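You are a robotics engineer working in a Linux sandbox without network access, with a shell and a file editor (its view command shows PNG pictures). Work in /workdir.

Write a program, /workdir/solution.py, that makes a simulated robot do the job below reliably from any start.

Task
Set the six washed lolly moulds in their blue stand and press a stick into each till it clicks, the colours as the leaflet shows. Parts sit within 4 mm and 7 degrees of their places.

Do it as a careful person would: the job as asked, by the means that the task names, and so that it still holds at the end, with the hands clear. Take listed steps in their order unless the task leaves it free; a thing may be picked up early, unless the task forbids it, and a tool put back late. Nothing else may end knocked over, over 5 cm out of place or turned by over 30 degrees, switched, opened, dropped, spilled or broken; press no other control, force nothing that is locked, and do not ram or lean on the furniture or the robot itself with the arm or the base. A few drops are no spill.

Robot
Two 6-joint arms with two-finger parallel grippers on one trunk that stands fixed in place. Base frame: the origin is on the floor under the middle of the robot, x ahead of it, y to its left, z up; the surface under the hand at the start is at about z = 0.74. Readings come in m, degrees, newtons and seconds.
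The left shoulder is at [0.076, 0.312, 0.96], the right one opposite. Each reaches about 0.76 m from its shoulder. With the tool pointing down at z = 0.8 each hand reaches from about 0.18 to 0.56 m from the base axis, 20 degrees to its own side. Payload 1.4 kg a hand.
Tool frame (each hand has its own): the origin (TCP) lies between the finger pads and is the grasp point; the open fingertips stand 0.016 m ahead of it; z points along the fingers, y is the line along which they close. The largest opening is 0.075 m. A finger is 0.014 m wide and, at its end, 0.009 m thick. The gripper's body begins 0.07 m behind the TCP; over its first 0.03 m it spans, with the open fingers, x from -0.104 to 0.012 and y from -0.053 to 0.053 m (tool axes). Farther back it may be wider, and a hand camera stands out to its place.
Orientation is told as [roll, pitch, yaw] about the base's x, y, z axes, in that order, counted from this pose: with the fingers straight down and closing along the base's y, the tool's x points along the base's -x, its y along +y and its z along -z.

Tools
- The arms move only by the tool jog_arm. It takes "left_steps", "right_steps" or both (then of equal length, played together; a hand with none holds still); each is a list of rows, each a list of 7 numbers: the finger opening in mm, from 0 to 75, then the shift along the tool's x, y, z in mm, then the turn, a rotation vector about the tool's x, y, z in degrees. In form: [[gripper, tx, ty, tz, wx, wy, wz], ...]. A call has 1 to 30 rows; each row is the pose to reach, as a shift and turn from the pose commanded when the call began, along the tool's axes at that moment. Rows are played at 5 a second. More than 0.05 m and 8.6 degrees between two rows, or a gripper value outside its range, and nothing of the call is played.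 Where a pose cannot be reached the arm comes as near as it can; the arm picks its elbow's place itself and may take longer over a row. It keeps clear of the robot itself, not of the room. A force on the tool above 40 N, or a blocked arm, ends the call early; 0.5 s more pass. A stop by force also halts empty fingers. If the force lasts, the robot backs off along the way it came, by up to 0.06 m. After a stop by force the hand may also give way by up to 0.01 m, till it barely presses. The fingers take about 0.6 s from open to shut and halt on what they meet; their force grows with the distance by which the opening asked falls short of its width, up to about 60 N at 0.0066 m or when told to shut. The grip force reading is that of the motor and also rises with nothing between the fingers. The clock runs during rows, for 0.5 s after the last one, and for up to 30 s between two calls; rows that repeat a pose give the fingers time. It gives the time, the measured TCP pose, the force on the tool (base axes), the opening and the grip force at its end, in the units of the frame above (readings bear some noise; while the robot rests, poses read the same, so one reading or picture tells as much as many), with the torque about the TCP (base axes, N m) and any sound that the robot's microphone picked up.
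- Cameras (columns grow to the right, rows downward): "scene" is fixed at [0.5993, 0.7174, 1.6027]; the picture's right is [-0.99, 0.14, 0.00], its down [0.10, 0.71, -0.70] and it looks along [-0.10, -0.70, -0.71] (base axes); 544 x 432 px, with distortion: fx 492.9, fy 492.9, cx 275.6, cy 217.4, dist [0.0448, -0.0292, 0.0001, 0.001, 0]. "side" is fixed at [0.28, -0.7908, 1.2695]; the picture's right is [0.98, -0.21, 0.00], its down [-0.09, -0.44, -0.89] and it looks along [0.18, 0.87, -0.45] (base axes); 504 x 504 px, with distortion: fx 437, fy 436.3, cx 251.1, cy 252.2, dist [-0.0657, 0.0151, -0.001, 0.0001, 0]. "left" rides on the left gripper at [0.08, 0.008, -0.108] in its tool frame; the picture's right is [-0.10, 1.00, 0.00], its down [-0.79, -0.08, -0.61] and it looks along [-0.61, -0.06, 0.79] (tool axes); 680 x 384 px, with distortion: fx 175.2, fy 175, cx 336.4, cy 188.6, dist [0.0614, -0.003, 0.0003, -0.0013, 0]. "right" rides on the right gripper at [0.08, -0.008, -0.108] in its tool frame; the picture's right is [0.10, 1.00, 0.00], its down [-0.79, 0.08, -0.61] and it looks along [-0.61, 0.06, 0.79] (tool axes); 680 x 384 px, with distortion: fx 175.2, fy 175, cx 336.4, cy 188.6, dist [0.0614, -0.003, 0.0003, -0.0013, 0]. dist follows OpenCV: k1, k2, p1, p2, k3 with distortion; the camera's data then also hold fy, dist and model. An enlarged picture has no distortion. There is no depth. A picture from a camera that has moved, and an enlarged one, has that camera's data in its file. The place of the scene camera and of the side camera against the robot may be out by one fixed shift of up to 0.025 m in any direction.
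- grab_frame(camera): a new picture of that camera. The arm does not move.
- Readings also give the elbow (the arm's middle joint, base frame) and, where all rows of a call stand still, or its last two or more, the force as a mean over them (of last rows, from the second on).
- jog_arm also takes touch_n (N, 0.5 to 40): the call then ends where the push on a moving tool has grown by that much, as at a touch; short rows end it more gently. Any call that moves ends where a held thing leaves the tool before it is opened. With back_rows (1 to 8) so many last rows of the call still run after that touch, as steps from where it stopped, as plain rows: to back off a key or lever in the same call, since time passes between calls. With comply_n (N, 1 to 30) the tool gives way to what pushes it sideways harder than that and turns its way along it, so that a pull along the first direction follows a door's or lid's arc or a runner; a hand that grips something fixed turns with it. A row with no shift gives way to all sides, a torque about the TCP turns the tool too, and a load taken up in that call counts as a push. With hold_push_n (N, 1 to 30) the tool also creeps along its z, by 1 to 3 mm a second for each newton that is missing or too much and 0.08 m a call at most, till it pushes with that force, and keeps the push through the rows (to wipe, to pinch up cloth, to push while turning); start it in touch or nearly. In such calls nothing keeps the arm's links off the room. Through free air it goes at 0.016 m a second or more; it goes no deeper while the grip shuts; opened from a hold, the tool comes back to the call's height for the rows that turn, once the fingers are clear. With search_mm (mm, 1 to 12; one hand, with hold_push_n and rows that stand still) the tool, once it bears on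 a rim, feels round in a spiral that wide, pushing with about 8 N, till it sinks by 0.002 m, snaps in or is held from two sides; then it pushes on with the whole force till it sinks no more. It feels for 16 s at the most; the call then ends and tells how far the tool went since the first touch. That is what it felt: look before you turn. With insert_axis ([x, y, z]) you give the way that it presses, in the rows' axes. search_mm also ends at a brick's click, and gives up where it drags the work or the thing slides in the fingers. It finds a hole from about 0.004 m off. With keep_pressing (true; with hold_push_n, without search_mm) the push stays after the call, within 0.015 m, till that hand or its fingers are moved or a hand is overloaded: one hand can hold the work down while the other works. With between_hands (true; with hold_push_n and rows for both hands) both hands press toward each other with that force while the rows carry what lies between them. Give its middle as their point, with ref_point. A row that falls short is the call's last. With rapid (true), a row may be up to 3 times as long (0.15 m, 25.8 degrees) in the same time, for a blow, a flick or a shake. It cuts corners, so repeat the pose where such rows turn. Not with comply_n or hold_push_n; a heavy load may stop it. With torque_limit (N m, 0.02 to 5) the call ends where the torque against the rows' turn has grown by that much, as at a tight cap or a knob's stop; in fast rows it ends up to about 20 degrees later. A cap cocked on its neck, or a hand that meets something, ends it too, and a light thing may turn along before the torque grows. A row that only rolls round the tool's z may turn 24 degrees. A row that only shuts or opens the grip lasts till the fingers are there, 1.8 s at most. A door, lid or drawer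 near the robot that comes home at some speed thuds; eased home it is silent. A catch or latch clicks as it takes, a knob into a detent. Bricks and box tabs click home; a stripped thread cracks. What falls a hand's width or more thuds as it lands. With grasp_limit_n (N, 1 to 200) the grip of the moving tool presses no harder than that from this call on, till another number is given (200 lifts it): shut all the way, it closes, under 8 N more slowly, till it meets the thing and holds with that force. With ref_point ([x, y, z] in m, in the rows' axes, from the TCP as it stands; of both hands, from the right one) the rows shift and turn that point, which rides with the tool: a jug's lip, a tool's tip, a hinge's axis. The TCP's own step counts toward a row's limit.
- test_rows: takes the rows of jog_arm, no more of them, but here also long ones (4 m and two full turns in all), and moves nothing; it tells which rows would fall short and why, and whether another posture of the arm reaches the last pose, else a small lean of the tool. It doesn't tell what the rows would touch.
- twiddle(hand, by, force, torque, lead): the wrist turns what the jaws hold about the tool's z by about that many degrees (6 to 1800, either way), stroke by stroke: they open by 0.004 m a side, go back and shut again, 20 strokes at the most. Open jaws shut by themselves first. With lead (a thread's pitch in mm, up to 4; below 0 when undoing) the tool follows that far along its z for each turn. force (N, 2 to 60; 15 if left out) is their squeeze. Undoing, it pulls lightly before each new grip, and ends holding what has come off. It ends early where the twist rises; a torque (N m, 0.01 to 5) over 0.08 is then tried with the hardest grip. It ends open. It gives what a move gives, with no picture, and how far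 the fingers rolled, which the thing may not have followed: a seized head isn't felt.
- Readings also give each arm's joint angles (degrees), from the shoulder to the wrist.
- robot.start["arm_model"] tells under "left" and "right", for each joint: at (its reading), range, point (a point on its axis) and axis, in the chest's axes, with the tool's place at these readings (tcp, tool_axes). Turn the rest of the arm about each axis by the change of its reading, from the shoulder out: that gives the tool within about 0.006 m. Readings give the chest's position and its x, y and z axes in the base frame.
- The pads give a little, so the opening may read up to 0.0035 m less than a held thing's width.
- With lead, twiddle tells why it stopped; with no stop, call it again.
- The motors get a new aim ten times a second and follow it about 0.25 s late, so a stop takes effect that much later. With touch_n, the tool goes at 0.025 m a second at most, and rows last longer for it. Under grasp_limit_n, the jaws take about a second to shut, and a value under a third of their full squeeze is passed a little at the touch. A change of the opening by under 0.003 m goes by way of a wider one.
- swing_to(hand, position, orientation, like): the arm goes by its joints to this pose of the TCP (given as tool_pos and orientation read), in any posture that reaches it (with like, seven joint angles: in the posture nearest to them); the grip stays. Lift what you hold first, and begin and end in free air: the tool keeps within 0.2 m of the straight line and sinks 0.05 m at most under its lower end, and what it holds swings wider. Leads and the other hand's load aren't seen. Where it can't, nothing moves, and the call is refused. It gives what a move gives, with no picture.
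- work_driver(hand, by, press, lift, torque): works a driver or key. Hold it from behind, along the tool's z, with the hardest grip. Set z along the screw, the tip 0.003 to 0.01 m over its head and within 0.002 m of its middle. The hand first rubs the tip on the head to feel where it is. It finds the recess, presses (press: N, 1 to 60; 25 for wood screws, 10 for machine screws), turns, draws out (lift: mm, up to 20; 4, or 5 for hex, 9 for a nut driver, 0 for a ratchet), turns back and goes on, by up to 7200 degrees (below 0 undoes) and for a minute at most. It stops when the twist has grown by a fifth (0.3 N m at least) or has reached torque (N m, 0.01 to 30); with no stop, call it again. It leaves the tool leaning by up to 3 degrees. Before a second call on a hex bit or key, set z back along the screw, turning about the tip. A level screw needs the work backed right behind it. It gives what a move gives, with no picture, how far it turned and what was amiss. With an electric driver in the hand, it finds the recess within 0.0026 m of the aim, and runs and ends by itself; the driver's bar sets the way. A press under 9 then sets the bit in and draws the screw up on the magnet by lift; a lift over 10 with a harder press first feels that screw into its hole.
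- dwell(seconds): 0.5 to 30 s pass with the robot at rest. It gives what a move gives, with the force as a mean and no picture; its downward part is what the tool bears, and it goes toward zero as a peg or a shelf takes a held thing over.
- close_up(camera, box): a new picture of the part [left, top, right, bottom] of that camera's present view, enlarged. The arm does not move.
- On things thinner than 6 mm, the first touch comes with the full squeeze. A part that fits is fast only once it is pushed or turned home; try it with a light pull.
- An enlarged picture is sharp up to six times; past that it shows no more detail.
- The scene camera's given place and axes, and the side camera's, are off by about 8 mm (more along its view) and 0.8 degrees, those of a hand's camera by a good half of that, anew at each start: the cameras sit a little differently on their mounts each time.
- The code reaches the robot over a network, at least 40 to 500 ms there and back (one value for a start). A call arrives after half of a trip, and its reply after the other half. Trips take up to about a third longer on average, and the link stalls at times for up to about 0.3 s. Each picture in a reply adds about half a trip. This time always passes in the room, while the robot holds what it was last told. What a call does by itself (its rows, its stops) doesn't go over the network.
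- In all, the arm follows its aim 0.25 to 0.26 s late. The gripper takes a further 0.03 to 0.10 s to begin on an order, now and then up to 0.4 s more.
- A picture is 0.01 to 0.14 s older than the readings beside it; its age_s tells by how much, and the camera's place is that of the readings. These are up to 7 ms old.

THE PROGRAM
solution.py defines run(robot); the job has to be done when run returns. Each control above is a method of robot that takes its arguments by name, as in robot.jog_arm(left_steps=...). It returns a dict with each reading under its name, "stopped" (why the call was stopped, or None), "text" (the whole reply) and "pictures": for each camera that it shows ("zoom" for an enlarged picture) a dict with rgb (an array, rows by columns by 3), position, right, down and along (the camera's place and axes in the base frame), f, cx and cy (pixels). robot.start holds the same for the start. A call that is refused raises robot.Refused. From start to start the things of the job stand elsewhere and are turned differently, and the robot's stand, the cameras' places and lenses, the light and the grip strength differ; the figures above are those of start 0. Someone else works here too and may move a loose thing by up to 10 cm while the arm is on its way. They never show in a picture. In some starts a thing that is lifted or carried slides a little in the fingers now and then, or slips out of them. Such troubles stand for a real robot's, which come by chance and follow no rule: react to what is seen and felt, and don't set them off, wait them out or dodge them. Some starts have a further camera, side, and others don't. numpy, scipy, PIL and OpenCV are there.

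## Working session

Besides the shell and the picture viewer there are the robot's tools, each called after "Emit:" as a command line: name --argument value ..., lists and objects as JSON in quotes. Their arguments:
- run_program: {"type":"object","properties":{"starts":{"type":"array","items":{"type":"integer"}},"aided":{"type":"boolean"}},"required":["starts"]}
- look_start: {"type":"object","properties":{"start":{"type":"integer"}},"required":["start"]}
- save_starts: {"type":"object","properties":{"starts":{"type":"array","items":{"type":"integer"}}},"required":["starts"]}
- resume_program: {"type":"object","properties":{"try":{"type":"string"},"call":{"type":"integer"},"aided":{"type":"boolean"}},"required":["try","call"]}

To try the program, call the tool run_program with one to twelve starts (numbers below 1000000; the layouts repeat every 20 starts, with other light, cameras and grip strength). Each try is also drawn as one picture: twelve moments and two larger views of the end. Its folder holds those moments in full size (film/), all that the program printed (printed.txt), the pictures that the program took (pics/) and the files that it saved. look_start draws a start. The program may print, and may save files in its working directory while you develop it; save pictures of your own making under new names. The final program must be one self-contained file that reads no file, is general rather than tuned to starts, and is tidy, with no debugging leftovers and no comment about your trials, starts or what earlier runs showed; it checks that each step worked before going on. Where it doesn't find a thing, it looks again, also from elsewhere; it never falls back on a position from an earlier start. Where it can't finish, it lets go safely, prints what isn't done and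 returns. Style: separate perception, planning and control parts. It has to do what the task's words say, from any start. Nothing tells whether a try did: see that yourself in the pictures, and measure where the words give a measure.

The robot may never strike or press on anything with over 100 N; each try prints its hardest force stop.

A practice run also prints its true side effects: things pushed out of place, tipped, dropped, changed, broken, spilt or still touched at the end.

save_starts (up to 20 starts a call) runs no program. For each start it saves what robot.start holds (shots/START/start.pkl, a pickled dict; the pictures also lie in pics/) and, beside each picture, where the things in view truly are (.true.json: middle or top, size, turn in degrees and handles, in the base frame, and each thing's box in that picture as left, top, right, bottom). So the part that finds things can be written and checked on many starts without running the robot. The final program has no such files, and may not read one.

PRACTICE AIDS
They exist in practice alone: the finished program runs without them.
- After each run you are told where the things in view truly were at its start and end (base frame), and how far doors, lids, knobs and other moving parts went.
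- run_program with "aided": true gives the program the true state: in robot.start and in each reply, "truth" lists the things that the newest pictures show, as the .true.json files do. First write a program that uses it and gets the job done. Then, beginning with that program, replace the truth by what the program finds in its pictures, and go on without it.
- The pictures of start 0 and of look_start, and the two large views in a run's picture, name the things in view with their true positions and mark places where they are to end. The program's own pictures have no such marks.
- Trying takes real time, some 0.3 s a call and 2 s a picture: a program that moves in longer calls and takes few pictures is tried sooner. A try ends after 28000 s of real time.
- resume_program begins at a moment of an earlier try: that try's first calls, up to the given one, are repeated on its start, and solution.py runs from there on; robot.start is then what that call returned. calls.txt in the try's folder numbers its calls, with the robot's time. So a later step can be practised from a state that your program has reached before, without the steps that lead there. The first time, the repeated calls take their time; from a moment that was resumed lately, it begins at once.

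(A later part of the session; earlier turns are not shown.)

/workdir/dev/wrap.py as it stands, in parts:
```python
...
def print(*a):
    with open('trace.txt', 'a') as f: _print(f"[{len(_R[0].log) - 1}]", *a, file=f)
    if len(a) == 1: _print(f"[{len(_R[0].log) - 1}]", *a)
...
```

View /workdir/runs/039_start223/film.png

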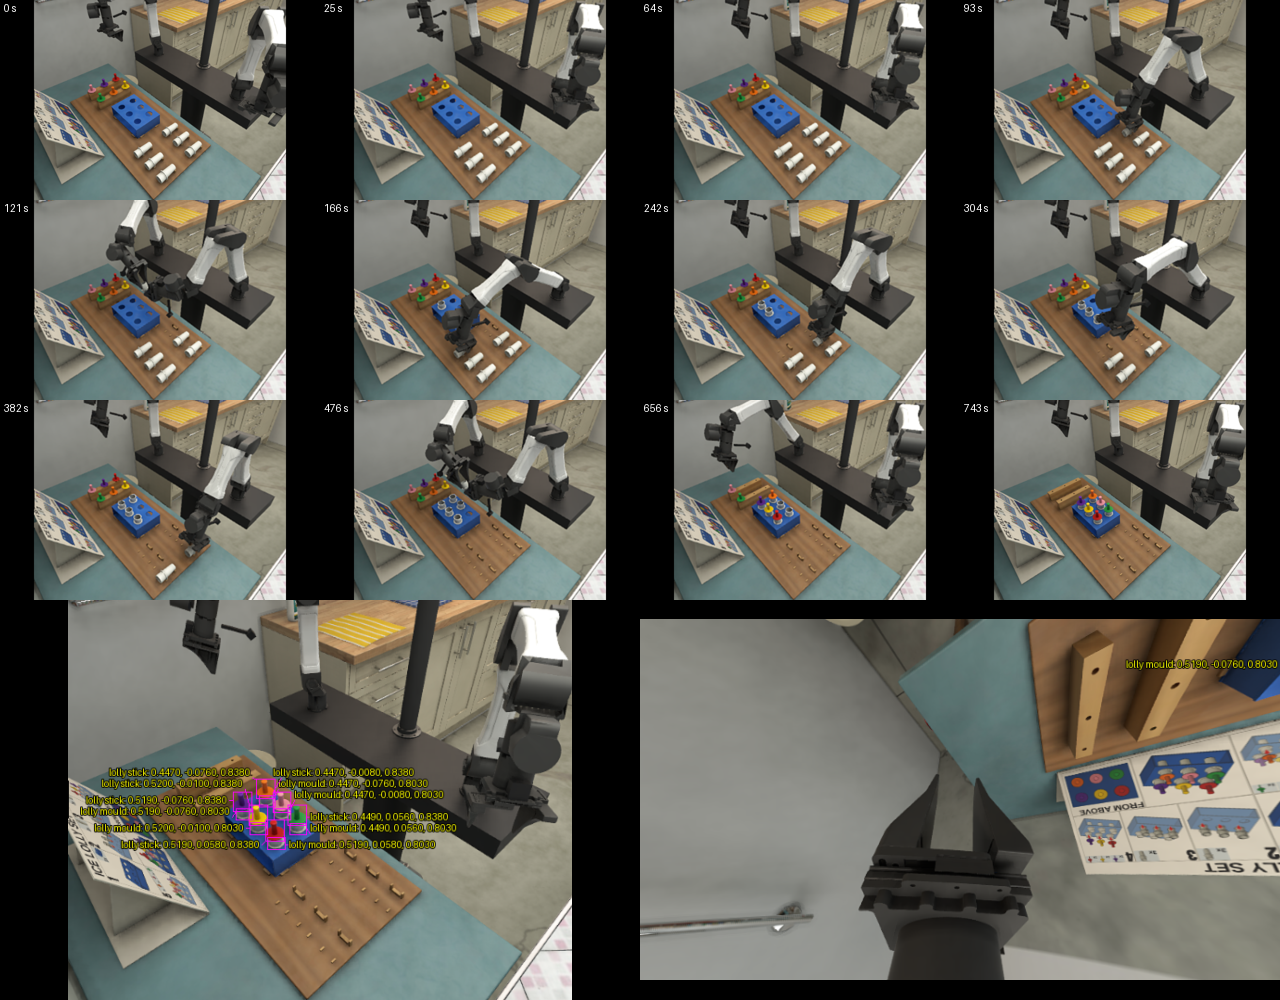

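```bash
cd /workdir && ls runs/039_start223 && cat dev/stops.py && grep -n -i -E "stop|force" runs/039_start223/calls.txt | cut -c1-300 | head -20; cat runs/039_start223/printed.txt
```

```text
calls.txt
film
film.png
pics
printed.txt
solution.py
import pickle,sys,numpy as np
np.set_printoptions(precision=3,suppress=True,linewidth=220)
for d in sys.argv[1:]:
    try: log=pickle.load(open(d+'/log.pkl','rb'))
    except Exception: continue
    for i,(n,k,r) in enumerate(log):
        s=r.get('stopped')
        if s and 'touch' not in str(s) and 'left the' not in str(s):
            print('==',d,i,s)
            for j in range(i-3,i+3):
                n,k,r=log[j]
                if n!='jog_arm': print('  ',j,n); continue
                side='left' if 'left_steps' in k else 'right'; rows=k[side+'_steps']
                print('  ',j,side,len(rows),np.array(rows[-1]),{a:b for a,b in k.items() if 'steps' not in a},'pos',r[side+'_tool_pos'],'F',r[side+'_ft_force'],'w',r['left_gripper_width'],r['right_gripper_width'],r['stopped'])
All six moulds stand with their sticks clicked in.
```

```bash
cd /workdir && head -30 runs/039_start223/calls.txt | cut -c1-200; cat dev/calls.py; cut -d' ' -f3- runs/039_start223/calls.txt | sed -E 's/[0-9.]+/N/g' | sort | uniq -c | sort -rn | head -20
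```

```text
1 3.6 s jog_arm
2 3.9 s close_up
3 5.4 s jog_arm
4 5.6 s close_up
5 7.0 s jog_arm
6 7.2 s close_up
7 7.6 s close_up
8 11.5 s jog_arm
9 11.7 s close_up
10 14.5 s jog_arm
11 14.7 s close_up
12 18.1 s jog_arm
13 18.4 s close_up
14 20.9 s jog_arm
15 21.1 s close_up
16 25.3 s jog_arm
17 28.8 s jog_arm
18 29.1 s close_up
19 30.4 s jog_arm
20 30.6 s close_up
21 31.9 s jog_arm
22 32.1 s close_up
23 32.5 s close_up
24 36.7 s jog_arm
25 37.0 s close_up
26 39.7 s jog_arm
27 39.9 s close_up
28 43.3 s jog_arm
29 43.5 s close_up
30 45.9 s jog_arm
import pickle,sys,numpy as np
log=pickle.load(open(sys.argv[1]+'/log.pkl','rb'))
for i in range(int(sys.argv[2]),int(sys.argv[3])+1):
    n,k,r=log[i]; key=[x for x in k if x.endswith('_steps')]
    side=key[0].split('_')[0] if key else sys.argv[4] if len(sys.argv)>4 else 'left'
    print(i,n,side,len(k[key[0]]) if key else '',{a:b for a,b in k.items() if a not in key},r.get('time_s'),r.get(side+'_tool_pos'),r.get(side+'_joint angles'),r.get(side+'_gripper_width'),r.get(side+'_ft_force'),[p.get('age_s') for p in r.get('pictures',{}).values()],(r.get('stopped') or '')[:60])
    326 s jog_arm
     83 s close_up
```

Emit:
run_program --starts '[224,225,226,227,228,229,230,231,232,233,234,235]'

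```text
start 224: the program ran to its end; ended at 662 s after 395 calls; force stops 0; side effects: none; picture: runs/040_start224/film.png
truly, at the start (base frame, m): lolly mould middle [0.583, 0.325, 0.771], turned -90.0 degrees; lolly mould middle [0.583, 0.25, 0.771], turned -90.0 degrees; lolly mould middle [0.583, 0.175, 0.771], turned -90.0 degrees; lolly mould middle [0.413, 0.325, 0.771], turned -90.0 degrees; lolly mould middle [0.413, 0.25, 0.771], turned -90.0 degrees; lolly mould middle [0.413, 0.175, 0.771], turned -90.0 degrees; lolly stick middle [0.405, -0.31, 0.802], turned -90.0 degrees; lolly stick middle [0.405, -0.21, 0.802], turned -90.0 degrees; lolly stick middle [0.485, -0.31, 0.802], turned -90.0 degrees; lolly stick middle [0.565, -0.21, 0.802], turned -90.0 degrees; lolly stick middle [0.565, -0.31, 0.802], turned -90.0 degrees; lolly stick middle [0.485, -0.21, 0.802], turned -90.0 degrees
truly, at the end (base frame, m): lolly mould middle [0.448, 0.059, 0.803], turned -134.0 degrees; lolly mould middle [0.448, -0.076, 0.803], turned 123.0 degrees; lolly mould middle [0.522, -0.008, 0.803], turned 130.0 degrees; lolly mould middle [0.449, -0.009, 0.803], turned 121.0 degrees; lolly mould middle [0.52, 0.057, 0.803], turned 133.0 degrees; lolly mould middle [0.519, -0.077, 0.803], turned 134.0 degrees; lolly stick middle [0.52, 0.057, 0.838], turned -27.0 degrees; lolly stick middle [0.522, -0.008, 0.838], turned -55.0 degrees; lolly stick middle [0.519, -0.077, 0.838], turned -71.0 degrees; lolly stick middle [0.448, 0.059, 0.838], turned -59.0 degrees; lolly stick middle [0.449, -0.009, 0.838], turned -73.0 degrees; lolly stick middle [0.448, -0.076, 0.838], turned -54.0 degrees
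All six moulds stand with their sticks clicked in.

start 225: the program ran to its end; ended at 658 s after 401 calls; force stops 0; side effects: none; picture: runs/040_start225/film.png
truly, at the start (base frame, m): lolly mould middle [0.583, 0.325, 0.771], turned -90.0 degrees; lolly mould middle [0.583, 0.25, 0.771], turned -90.0 degrees; lolly mould middle [0.583, 0.175, 0.771], turned -90.0 degrees; lolly mould middle [0.413, 0.325, 0.771], turned -90.0 degrees; lolly mould middle [0.413, 0.25, 0.771], turned -90.0 degrees; lolly mould middle [0.413, 0.175, 0.771], turned -90.0 degrees; lolly stick middle [0.405, -0.31, 0.802], turned -90.0 degrees; lolly stick middle [0.405, -0.21, 0.802], turned -90.0 degrees; lolly stick middle [0.485, -0.31, 0.802], turned -90.0 degrees; lolly stick middle [0.565, -0.21, 0.802], turned -90.0 degrees; lolly stick middle [0.565, -0.31, 0.802], turned -90.0 degrees; lolly stick middle [0.485, -0.21, 0.802], turned -90.0 degrees
truly, at the end (base frame, m): lolly mould middle [0.448, 0.057, 0.803], turned 153.0 degrees; lolly mould middle [0.448, -0.077, 0.803], turned -154.0 degrees; lolly mould middle [0.521, -0.009, 0.803], turned 145.0 degrees; lolly mould middle [0.448, -0.009, 0.803], turned 125.0 degrees; lolly mould middle [0.52, 0.058, 0.803], turned 133.0 degrees; lolly mould middle [0.52, -0.078, 0.803], turned -148.0 degrees; lolly stick middle [0.52, 0.058, 0.838], turned -68.0 degrees; lolly stick middle [0.521, -0.009, 0.838], turned -101.0 degrees; lolly stick middle [0.52, -0.078, 0.838], turned -75.0 degrees; lolly stick middle [0.448, 0.057, 0.838], turned -55.0 degrees; lolly stick middle [0.448, -0.009, 0.838], turned -75.0 degrees; lolly stick middle [0.448, -0.077, 0.838], turned -70.0 degrees
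All six moulds stand with their sticks clicked in.

start 226: the program ran to its end; ended at 706 s after 415 calls; force stops 0; side effects: none; picture: runs/040_start226/film.png
truly, at the start (base frame, m): lolly mould middle [0.583, 0.325, 0.771], turned -90.0 degrees; lolly mould middle [0.583, 0.25, 0.771], turned -90.0 degrees; lolly mould middle [0.583, 0.175, 0.771], turned -90.0 degrees; lolly mould middle [0.413, 0.325, 0.771], turned -90.0 degrees; lolly mould middle [0.413, 0.25, 0.771], turned -90.0 degrees; lolly mould middle [0.413, 0.175, 0.771], turned -90.0 degrees; lolly stick middle [0.405, -0.31, 0.802], turned -90.0 degrees; lolly stick middle [0.405, -0.21, 0.802], turned -90.0 degrees; lolly stick middle [0.485, -0.31, 0.802], turned -90.0 degrees; lolly stick middle [0.565, -0.21, 0.802], turned -90.0 degrees; lolly stick middle [0.565, -0.31, 0.802], turned -90.0 degrees; lolly stick middle [0.485, -0.21, 0.802], turned -90.0 degrees
truly, at the end (base frame, m): lolly mould middle [0.448, 0.057, 0.803], turned 141.0 degrees; lolly mould middle [0.448, -0.077, 0.803], turned 120.0 degrees; lolly mould middle [0.523, -0.01, 0.803], turned 146.0 degrees; lolly mould middle [0.45, -0.009, 0.803], turned 120.0 degrees; lolly mould middle [0.522, 0.056, 0.803], turned -145.0 degrees; lolly mould middle [0.521, -0.078, 0.803], turned -150.0 degrees; lolly stick middle [0.522, 0.056, 0.838], turned -40.0 degrees; lolly stick middle [0.523, -0.01, 0.838], turned -76.0 degrees; lolly stick middle [0.521, -0.078, 0.838], turned -55.0 degrees; lolly stick middle [0.448, 0.057, 0.838], turned -33.0 degrees; lolly stick middle [0.45, -0.009, 0.838], turned -76.0 degrees; lolly stick middle [0.448, -0.077, 0.838], turned -49.0 degrees
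All six moulds stand with their sticks clicked in.

start 227: the program ran to its end; ended at 753 s after 407 calls; force stops 0; side effects: none; picture: runs/040_start227/film.png
truly, at the start (base frame, m): lolly mould middle [0.583, 0.325, 0.771], turned -90.0 degrees; lolly mould middle [0.583, 0.25, 0.771], turned -90.0 degrees; lolly mould middle [0.583, 0.175, 0.771], turned -90.0 degrees; lolly mould middle [0.413, 0.325, 0.771], turned -90.0 degrees; lolly mould middle [0.413, 0.25, 0.771], turned -90.0 degrees; lolly mould middle [0.413, 0.175, 0.771], turned -90.0 degrees; lolly stick middle [0.405, -0.31, 0.802], turned -90.0 degrees; lolly stick middle [0.405, -0.21, 0.802], turned -90.0 degrees; lolly stick middle [0.485, -0.31, 0.802], turned -90.0 degrees; lolly stick middle [0.565, -0.21, 0.802], turned -90.0 degrees; lolly stick middle [0.565, -0.31, 0.802], turned -90.0 degrees; lolly stick middle [0.485, -0.21, 0.802], turned -90.0 degrees
truly, at the end (base frame, m): lolly mould middle [0.448, 0.055, 0.803], turned 139.0 degrees; lolly mould middle [0.448, -0.076, 0.803], turned 124.0 degrees; lolly mould middle [0.521, -0.011, 0.803], turned 111.0 degrees; lolly mould middle [0.447, -0.008, 0.803], turned 165.0 degrees; lolly mould middle [0.519, 0.057, 0.803], turned 139.0 degrees; lolly mould middle [0.519, -0.078, 0.803], turned 132.0 degrees; lolly stick middle [0.519, 0.057, 0.838], turned -62.0 degrees; lolly stick middle [0.521, -0.011, 0.838], turned -51.0 degrees; lolly stick middle [0.519, -0.078, 0.838], turned -72.0 degrees; lolly stick middle [0.448, 0.055, 0.838], turned -63.0 degrees; lolly stick middle [0.447, -0.008, 0.838], turned -62.0 degrees; lolly stick middle [0.448, -0.076, 0.838], turned -53.0 degrees
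All six moulds stand with their sticks clicked in.

start 228: the program ran to its end; ended at 744 s after 402 calls; force stops 0; side effects: none; picture: runs/040_start228/film.png
truly, at the start (base frame, m): lolly mould middle [0.583, 0.325, 0.771], turned -90.0 degrees; lolly mould middle [0.583, 0.25, 0.771], turned -90.0 degrees; lolly mould middle [0.583, 0.175, 0.771], turned -90.0 degrees; lolly mould middle [0.413, 0.325, 0.771], turned -90.0 degrees; lolly mould middle [0.413, 0.25, 0.771], turned -90.0 degrees; lolly mould middle [0.413, 0.175, 0.771], turned -90.0 degrees; lolly stick middle [0.405, -0.31, 0.802], turned -90.0 degrees; lolly stick middle [0.405, -0.21, 0.802], turned -90.0 degrees; lolly stick middle [0.485, -0.31, 0.802], turned -90.0 degrees; lolly stick middle [0.565, -0.21, 0.802], turned -90.0 degrees; lolly stick middle [0.565, -0.31, 0.802], turned -90.0 degrees; lolly stick middle [0.485, -0.21, 0.802], turned -90.0 degrees
truly, at the end (base frame, m): lolly mould middle [0.45, 0.056, 0.803], turned 140.0 degrees; lolly mould middle [0.448, -0.078, 0.803], turned -135.0 degrees; lolly mould middle [0.52, -0.011, 0.803], turned 139.0 degrees; lolly mould middle [0.45, -0.011, 0.803], turned 129.0 degrees; lolly mould middle [0.521, 0.057, 0.803], turned -137.0 degrees; lolly mould middle [0.521, -0.077, 0.803], turned -143.0 degrees; lolly stick middle [0.521, 0.057, 0.838], turned -33.0 degrees; lolly stick middle [0.52, -0.011, 0.838], turned -97.0 degrees; lolly stick middle [0.521, -0.077, 0.838], turned -81.0 degrees; lolly stick middle [0.45, 0.056, 0.838], turned -60.0 degrees; lolly stick middle [0.45, -0.011, 0.838], turned -66.0 degrees; lolly stick middle [0.448, -0.078, 0.838], turned -95.0 degrees
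All six moulds stand with their sticks clicked in.

start 229: the program ran to its end; ended at 691 s after 415 calls; force stops 0; side effects: none; picture: runs/040_start229/film.png
truly, at the start (base frame, m): lolly mould middle [0.583, 0.325, 0.771], turned -90.0 degrees; lolly mould middle [0.583, 0.25, 0.771], turned -90.0 degrees; lolly mould middle [0.583, 0.175, 0.771], turned -90.0 degrees; lolly mould middle [0.413, 0.325, 0.771], turned -90.0 degrees; lolly mould middle [0.413, 0.25, 0.771], turned -90.0 degrees; lolly mould middle [0.413, 0.175, 0.771], turned -90.0 degrees; lolly stick middle [0.405, -0.31, 0.802], turned -90.0 degrees; lolly stick middle [0.405, -0.21, 0.802], turned -90.0 degrees; lolly stick middle [0.485, -0.31, 0.802], turned -90.0 degrees; lolly stick middle [0.565, -0.21, 0.802], turned -90.0 degrees; lolly stick middle [0.565, -0.31, 0.802], turned -90.0 degrees; lolly stick middle [0.485, -0.21, 0.802], turned -90.0 degrees
truly, at the end (base frame, m): lolly mould middle [0.448, 0.058, 0.803], turned 149.0 degrees; lolly mould middle [0.449, -0.077, 0.803], turned 125.0 degrees; lolly mould middle [0.52, -0.011, 0.803], turned 127.0 degrees; lolly mould middle [0.448, -0.011, 0.803], turned 152.0 degrees; lolly mould middle [0.522, 0.057, 0.803], turned 134.0 degrees; lolly mould middle [0.519, -0.079, 0.803], turned 134.0 degrees; lolly stick middle [0.522, 0.057, 0.838], turned -67.0 degrees; lolly stick middle [0.52, -0.011, 0.838], turned -104.0 degrees; lolly stick middle [0.519, -0.079, 0.838], turned -82.0 degrees; lolly stick middle [0.448, 0.058, 0.838], turned -60.0 degrees; lolly stick middle [0.448, -0.011, 0.838], turned -71.0 degrees; lolly stick middle [0.449, -0.077, 0.838], turned -47.0 degrees
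All six moulds stand with their sticks clicked in.

start 230: the program ran to its end; ended at 706 s after 406 calls; force stops 0; side effects: none; picture: runs/040_start230/film.png
truly, at the start (base frame, m): lolly mould middle [0.583, 0.325, 0.771], turned -90.0 degrees; lolly mould middle [0.583, 0.25, 0.771], turned -90.0 degrees; lolly mould middle [0.583, 0.175, 0.771], turned -90.0 degrees; lolly mould middle [0.413, 0.325, 0.771], turned -90.0 degrees; lolly mould middle [0.413, 0.25, 0.771], turned -90.0 degrees; lolly mould middle [0.413, 0.175, 0.771], turned -90.0 degrees; lolly stick middle [0.405, -0.31, 0.802], turned -90.0 degrees; lolly stick middle [0.405, -0.21, 0.802], turned -90.0 degrees; lolly stick middle [0.485, -0.31, 0.802], turned -90.0 degrees; lolly stick middle [0.565, -0.21, 0.802], turned -90.0 degrees; lolly stick middle [0.565, -0.31, 0.802], turned -90.0 degrees; lolly stick middle [0.485, -0.21, 0.802], turned -90.0 degrees
truly, at the end (base frame, m): lolly mould middle [0.447, 0.058, 0.803], turned 149.0 degrees; lolly mould middle [0.447, -0.076, 0.803], turned 127.0 degrees; lolly mould middle [0.519, -0.011, 0.803], turned 128.0 degrees; lolly mould middle [0.448, -0.01, 0.803], turned 157.0 degrees; lolly mould middle [0.519, 0.058, 0.803], turned 136.0 degrees; lolly mould middle [0.519, -0.077, 0.803], turned 131.0 degrees; lolly stick middle [0.519, 0.058, 0.838], turned -29.0 degrees; lolly stick middle [0.519, -0.011, 0.838], turned -103.0 degrees; lolly stick middle [0.519, -0.077, 0.838], turned -72.0 degrees; lolly stick middle [0.447, 0.058, 0.838], turned -61.0 degrees; lolly stick middle [0.448, -0.01, 0.838], turned -72.0 degrees; lolly stick middle [0.447, -0.076, 0.838], turned -98.0 degrees
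All six moulds stand with their sticks clicked in.

start 231: the program ran to its end; ended at 678 s after 406 calls; force stops 0; side effects: none; picture: runs/040_start231/film.png
truly, at the start (base frame, m): lolly mould middle [0.583, 0.325, 0.771], turned -90.0 degrees; lolly mould middle [0.583, 0.25, 0.771], turned -90.0 degrees; lolly mould middle [0.583, 0.175, 0.771], turned -90.0 degrees; lolly mould middle [0.413, 0.325, 0.771], turned -90.0 degrees; lolly mould middle [0.413, 0.25, 0.771], turned -90.0 degrees; lolly mould middle [0.413, 0.175, 0.771], turned -90.0 degrees; lolly stick middle [0.405, -0.31, 0.802], turned -90.0 degrees; lolly stick middle [0.405, -0.21, 0.802], turned -90.0 degrees; lolly stick middle [0.485, -0.31, 0.802], turned -90.0 degrees; lolly stick middle [0.565, -0.21, 0.802], turned -90.0 degrees; lolly stick middle [0.565, -0.31, 0.802], turned -90.0 degrees; lolly stick middle [0.485, -0.21, 0.802], turned -90.0 degrees
truly, at the end (base frame, m): lolly mould middle [0.449, 0.057, 0.803], turned 143.0 degrees; lolly mould middle [0.45, -0.076, 0.803], turned 126.0 degrees; lolly mould middle [0.522, -0.011, 0.803], turned 140.0 degrees; lolly mould middle [0.45, -0.01, 0.803], turned 123.0 degrees; lolly mould middle [0.522, 0.055, 0.803], turned 135.0 degrees; lolly mould middle [0.521, -0.078, 0.803], turned 139.0 degrees; lolly stick middle [0.522, 0.055, 0.838], turned -65.0 degrees; lolly stick middle [0.522, -0.011, 0.838], turned -100.0 degrees; lolly stick middle [0.521, -0.078, 0.838], turned -79.0 degrees; lolly stick middle [0.449, 0.057, 0.838], turned -75.0 degrees; lolly stick middle [0.45, -0.01, 0.838], turned -73.0 degrees; lolly stick middle [0.45, -0.076, 0.838], turned -49.0 degrees
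All six moulds stand with their sticks clicked in.

start 232: the program ran to its end; ended at 726 s after 439 calls; force stops 0; side effects: none; picture: runs/040_start232/film.png
truly, at the start (base frame, m): lolly mould middle [0.583, 0.325, 0.771], turned -90.0 degrees; lolly mould middle [0.583, 0.25, 0.771], turned -90.0 degrees; lolly mould middle [0.583, 0.175, 0.771], turned -90.0 degrees; lolly mould middle [0.413, 0.325, 0.771], turned -90.0 degrees; lolly mould middle [0.413, 0.25, 0.771], turned -90.0 degrees; lolly mould middle [0.413, 0.175, 0.771], turned -90.0 degrees; lolly stick middle [0.405, -0.31, 0.802], turned -90.0 degrees; lolly stick middle [0.405, -0.21, 0.802], turned -90.0 degrees; lolly stick middle [0.485, -0.31, 0.802], turned -90.0 degrees; lolly stick middle [0.565, -0.21, 0.802], turned -90.0 degrees; lolly stick middle [0.565, -0.31, 0.802], turned -90.0 degrees; lolly stick middle [0.485, -0.21, 0.802], turned -90.0 degrees
truly, at the end (base frame, m): lolly mould middle [0.447, 0.057, 0.803], turned 146.0 degrees; lolly mould middle [0.447, -0.076, 0.803], turned 131.0 degrees; lolly mould middle [0.521, -0.012, 0.803], turned 141.0 degrees; lolly mould middle [0.447, -0.009, 0.803], turned 122.0 degrees; lolly mould middle [0.521, 0.058, 0.803], turned 137.0 degrees; lolly mould middle [0.52, -0.077, 0.803], turned 140.0 degrees; lolly stick middle [0.521, 0.058, 0.838], turned -69.0 degrees; lolly stick middle [0.521, -0.012, 0.838], turned -97.0 degrees; lolly stick middle [0.52, -0.077, 0.838], turned -78.0 degrees; lolly stick middle [0.447, 0.057, 0.838], turned -111.0 degrees; lolly stick middle [0.447, -0.009, 0.838], turned -74.0 degrees; lolly stick middle [0.447, -0.076, 0.838], turned -67.0 degrees
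back middle mould: a pose is out of the right arm's reach
All six moulds stand with their sticks clicked in.

start 233: the program ran to its end; ended at 700 s after 431 calls; force stops 0; side effects: none; picture: runs/040_start233/film.png
truly, at the start (base frame, m): lolly mould middle [0.583, 0.325, 0.771], turned -90.0 degrees; lolly mould middle [0.583, 0.25, 0.771], turned -90.0 degrees; lolly mould middle [0.583, 0.175, 0.771], turned -90.0 degrees; lolly mould middle [0.413, 0.325, 0.771], turned -90.0 degrees; lolly mould middle [0.413, 0.25, 0.771], turned -90.0 degrees; lolly mould middle [0.413, 0.175, 0.771], turned -90.0 degrees; lolly stick middle [0.405, -0.31, 0.802], turned -90.0 degrees; lolly stick middle [0.405, -0.21, 0.802], turned -90.0 degrees; lolly stick middle [0.485, -0.31, 0.802], turned -90.0 degrees; lolly stick middle [0.565, -0.21, 0.802], turned -90.0 degrees; lolly stick middle [0.565, -0.31, 0.802], turned -90.0 degrees; lolly stick middle [0.485, -0.21, 0.802], turned -90.0 degrees; mould stand middle [0.485, -0.01, 0.783], turned -90.0 degrees; wooden draining board middle [0.505, -0.01, 0.771], turned -90.0 degrees
truly, at the end (base frame, m): lolly mould middle [0.449, 0.056, 0.803], turned 141.0 degrees; lolly mould middle [0.45, -0.078, 0.803], turned 148.0 degrees; lolly mould middle [0.523, -0.011, 0.803], turned 150.0 degrees; lolly mould middle [0.45, -0.011, 0.803], turned 159.0 degrees; lolly mould middle [0.523, 0.055, 0.803], turned 140.0 degrees; lolly mould middle [0.52, -0.079, 0.803], turned 134.0 degrees; lolly stick middle [0.523, 0.055, 0.838], turned -22.0 degrees; lolly stick middle [0.523, -0.011, 0.838], turned -102.0 degrees; lolly stick middle [0.52, -0.079, 0.838], turned -46.0 degrees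; lolly stick middle [0.449, 0.056, 0.838], turned -60.0 degrees; lolly stick middle [0.45, -0.011, 0.838], turned -75.0 degrees; lolly stick middle [0.45, -0.078, 0.838], turned -66.0 degrees
All six moulds stand with their sticks clicked in.

start 234: the program ran to its end; ended at 662 s after 406 calls; force stops 0; side effects: none; picture: runs/040_start234/film.png
truly, at the start (base frame, m): lolly mould middle [0.583, 0.325, 0.771], turned -90.0 degrees; lolly mould middle [0.583, 0.25, 0.771], turned -90.0 degrees; lolly mould middle [0.583, 0.175, 0.771], turned -90.0 degrees; lolly mould middle [0.413, 0.325, 0.771], turned -90.0 degrees; lolly mould middle [0.413, 0.25, 0.771], turned -90.0 degrees; lolly mould middle [0.413, 0.175, 0.771], turned -90.0 degrees; lolly stick middle [0.405, -0.31, 0.802], turned -90.0 degrees; lolly stick middle [0.405, -0.21, 0.802], turned -90.0 degrees; lolly stick middle [0.485, -0.31, 0.802], turned -90.0 degrees; lolly stick middle [0.565, -0.21, 0.802], turned -90.0 degrees; lolly stick middle [0.565, -0.31, 0.802], turned -90.0 degrees; lolly stick middle [0.485, -0.21, 0.802], turned -90.0 degrees
truly, at the end (base frame, m): lolly mould middle [0.448, 0.056, 0.803], turned 155.0 degrees; lolly mould middle [0.448, -0.078, 0.803], turned 115.0 degrees; lolly mould middle [0.52, -0.011, 0.803], turned 126.0 degrees; lolly mould middle [0.45, -0.009, 0.803], turned 123.0 degrees; lolly mould middle [0.52, 0.056, 0.803], turned 137.0 degrees; lolly mould middle [0.521, -0.078, 0.803], turned -144.0 degrees; lolly stick middle [0.52, 0.056, 0.838], turned -65.0 degrees; lolly stick middle [0.52, -0.011, 0.838], turned -53.0 degrees; lolly stick middle [0.521, -0.078, 0.838], turned -102.0 degrees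; lolly stick middle [0.448, 0.056, 0.838], turned -35.0 degrees; lolly stick middle [0.45, -0.009, 0.838], turned -72.0 degrees; lolly stick middle [0.448, -0.078, 0.838], turned -80.0 degrees
All six moulds stand with their sticks clicked in.

start 235: the program ran to its end; ended at 734 s after 397 calls; force stops 0; side effects: none; picture: runs/040_start235/film.png
truly, at the start (base frame, m): lolly mould middle [0.583, 0.325, 0.771], turned -90.0 degrees; lolly mould middle [0.583, 0.25, 0.771], turned -90.0 degrees; lolly mould middle [0.583, 0.175, 0.771], turned -90.0 degrees; lolly mould middle [0.413, 0.325, 0.771], turned -90.0 degrees; lolly mould middle [0.413, 0.25, 0.771], turned -90.0 degrees; lolly mould middle [0.413, 0.175, 0.771], turned -90.0 degrees; lolly stick middle [0.405, -0.31, 0.802], turned -90.0 degrees; lolly stick middle [0.405, -0.21, 0.802], turned -90.0 degrees; lolly stick middle [0.485, -0.31, 0.802], turned -90.0 degrees; lolly stick middle [0.565, -0.21, 0.802], turned -90.0 degrees; lolly stick middle [0.565, -0.31, 0.802], turned -90.0 degrees; lolly stick middle [0.485, -0.21, 0.802], turned -90.0 degrees
truly, at the end (base frame, m): lolly mould middle [0.449, 0.057, 0.803], turned 130.0 degrees; lolly mould middle [0.448, -0.076, 0.803], turned 127.0 degrees; lolly mould middle [0.522, -0.011, 0.803], turned 128.0 degrees; lolly mould middle [0.449, -0.01, 0.803], turned 125.0 degrees; lolly mould middle [0.521, 0.057, 0.803], turned -143.0 degrees; lolly mould middle [0.521, -0.078, 0.803], turned -140.0 degrees; lolly stick middle [0.521, 0.057, 0.838], turned -32.0 degrees; lolly stick middle [0.522, -0.011, 0.838], turned -55.0 degrees; lolly stick middle [0.521, -0.078, 0.838], turned -50.0 degrees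; lolly stick middle [0.449, 0.057, 0.838], turned -57.0 degrees; lolly stick middle [0.449, -0.01, 0.838], turned -75.0 degrees; lolly stick middle [0.448, -0.076, 0.838], turned -36.0 degrees
All six moulds stand with their sticks clicked in.
```

```bash
cd /workdir && ls runs/040_start235/film && python3 - <<'P'
import glob, cv2, numpy as np
tiles=[]
for d in sorted(glob.glob('runs/039_start*')+glob.glob('runs/040_start*')):
    fs=sorted(glob.glob(d+'/film/*.png')+glob.glob(d+'/film/*.jpg'))
    im=cv2.imread(fs[-1])
    hsv=cv2.cvtColor(im,cv2.COLOR_BGR2HSV)
    m=((abs(hsv[...,0].astype(int)-110)<8)&(hsv[...,1]>130)&(hsv[...,2]>50)).astype(np.uint8)
    m=cv2.morphologyEx(m,cv2.MORPH_CLOSE,np.ones((9,9),np.uint8))
    n,l,st,c=cv2.connectedComponentsWithStats(m)
    k=1+st[1:,4].argmax(); cx,cy=c[k]
    t=cv2.resize(cv2.getRectSubPix(im,(130,130),(cx,cy-12)),(260,260),interpolation=cv2.INTER_CUBIC)
    cv2.putText(t,d[-3:],(4,18),0,0.6,(255,255,255),2); tiles.append(t)
print(fs[-1],im.shape,len(tiles))
cv2.imwrite('view/ends_039_040.png',np.vstack([np.hstack(tiles[i:i+6]) for i in range(0,24,6)]))
P
cmp solution.py runs/040_start235/solution.py && cmp solution.py runs/039_start212/solution.py && echo same; grep -n "#" solution.py | grep -v "====" | cut -c1-170
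```

```text
00_0s.png
01_26s.png
02_69s.png
03_95s.png
04_121s.png
05_181s.png
06_231s.png
07_322s.png
08_407s.png
09_505s.png
10_697s.png
11_734s.png
runs/040_start235/film/11_734s.png (400, 640, 3) 24
same
21:# Geometry
230:# The stand is a box whose top has two rows of three holes. Its origin is the middle of the top.
326:# A lolly is a mould with its stick clicked in; it has the stick's frame and colour.
334:# The board bears each lying mould in a cradle and between two pegs; in that mould's frame, with x up.
337:# The room that the robot's trunk takes up, from the foot of either arm.
485:# Perception
488:# Hue and its tolerance in degrees, then the ramps over saturation and brightness.
902:# Planning
1286:# Control
1476:# The job
1507:    # ---- getting about ----
1541:    # ---- getting to know the room ----
1600:    # ---- keeping track of the parts ----
1700:    # ---- close looks ----
1741:    # ---- handling ----
1903:    # ---- the whole ----
```

View /workdir/view/ends_039_040.png

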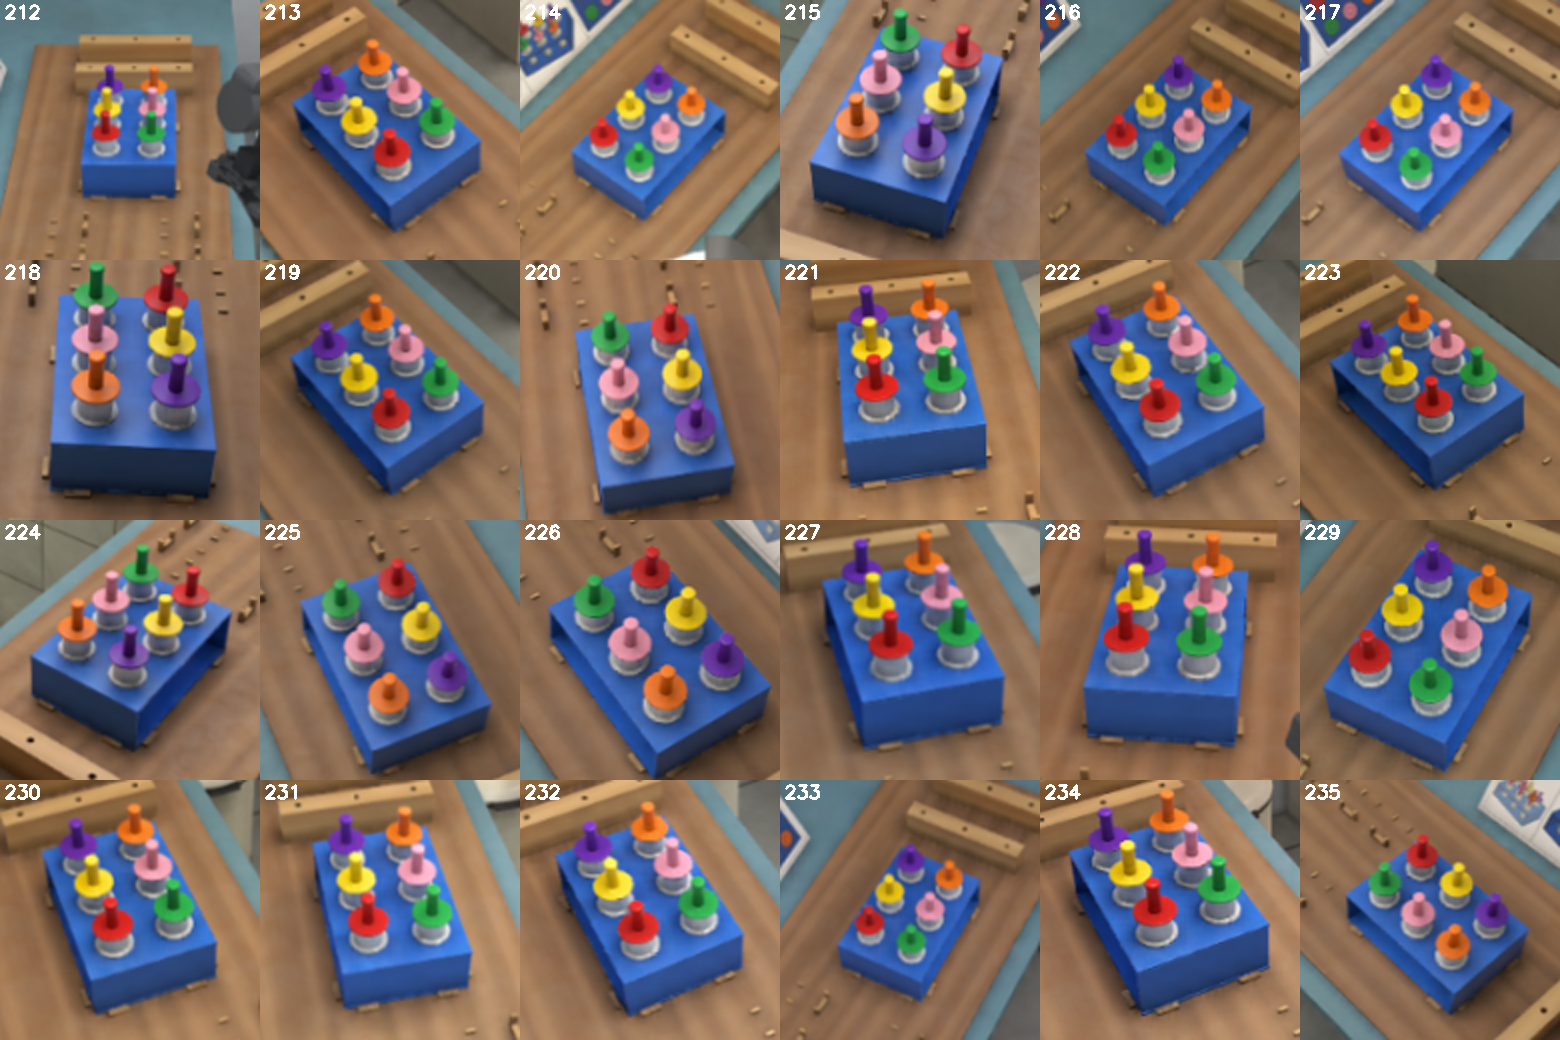

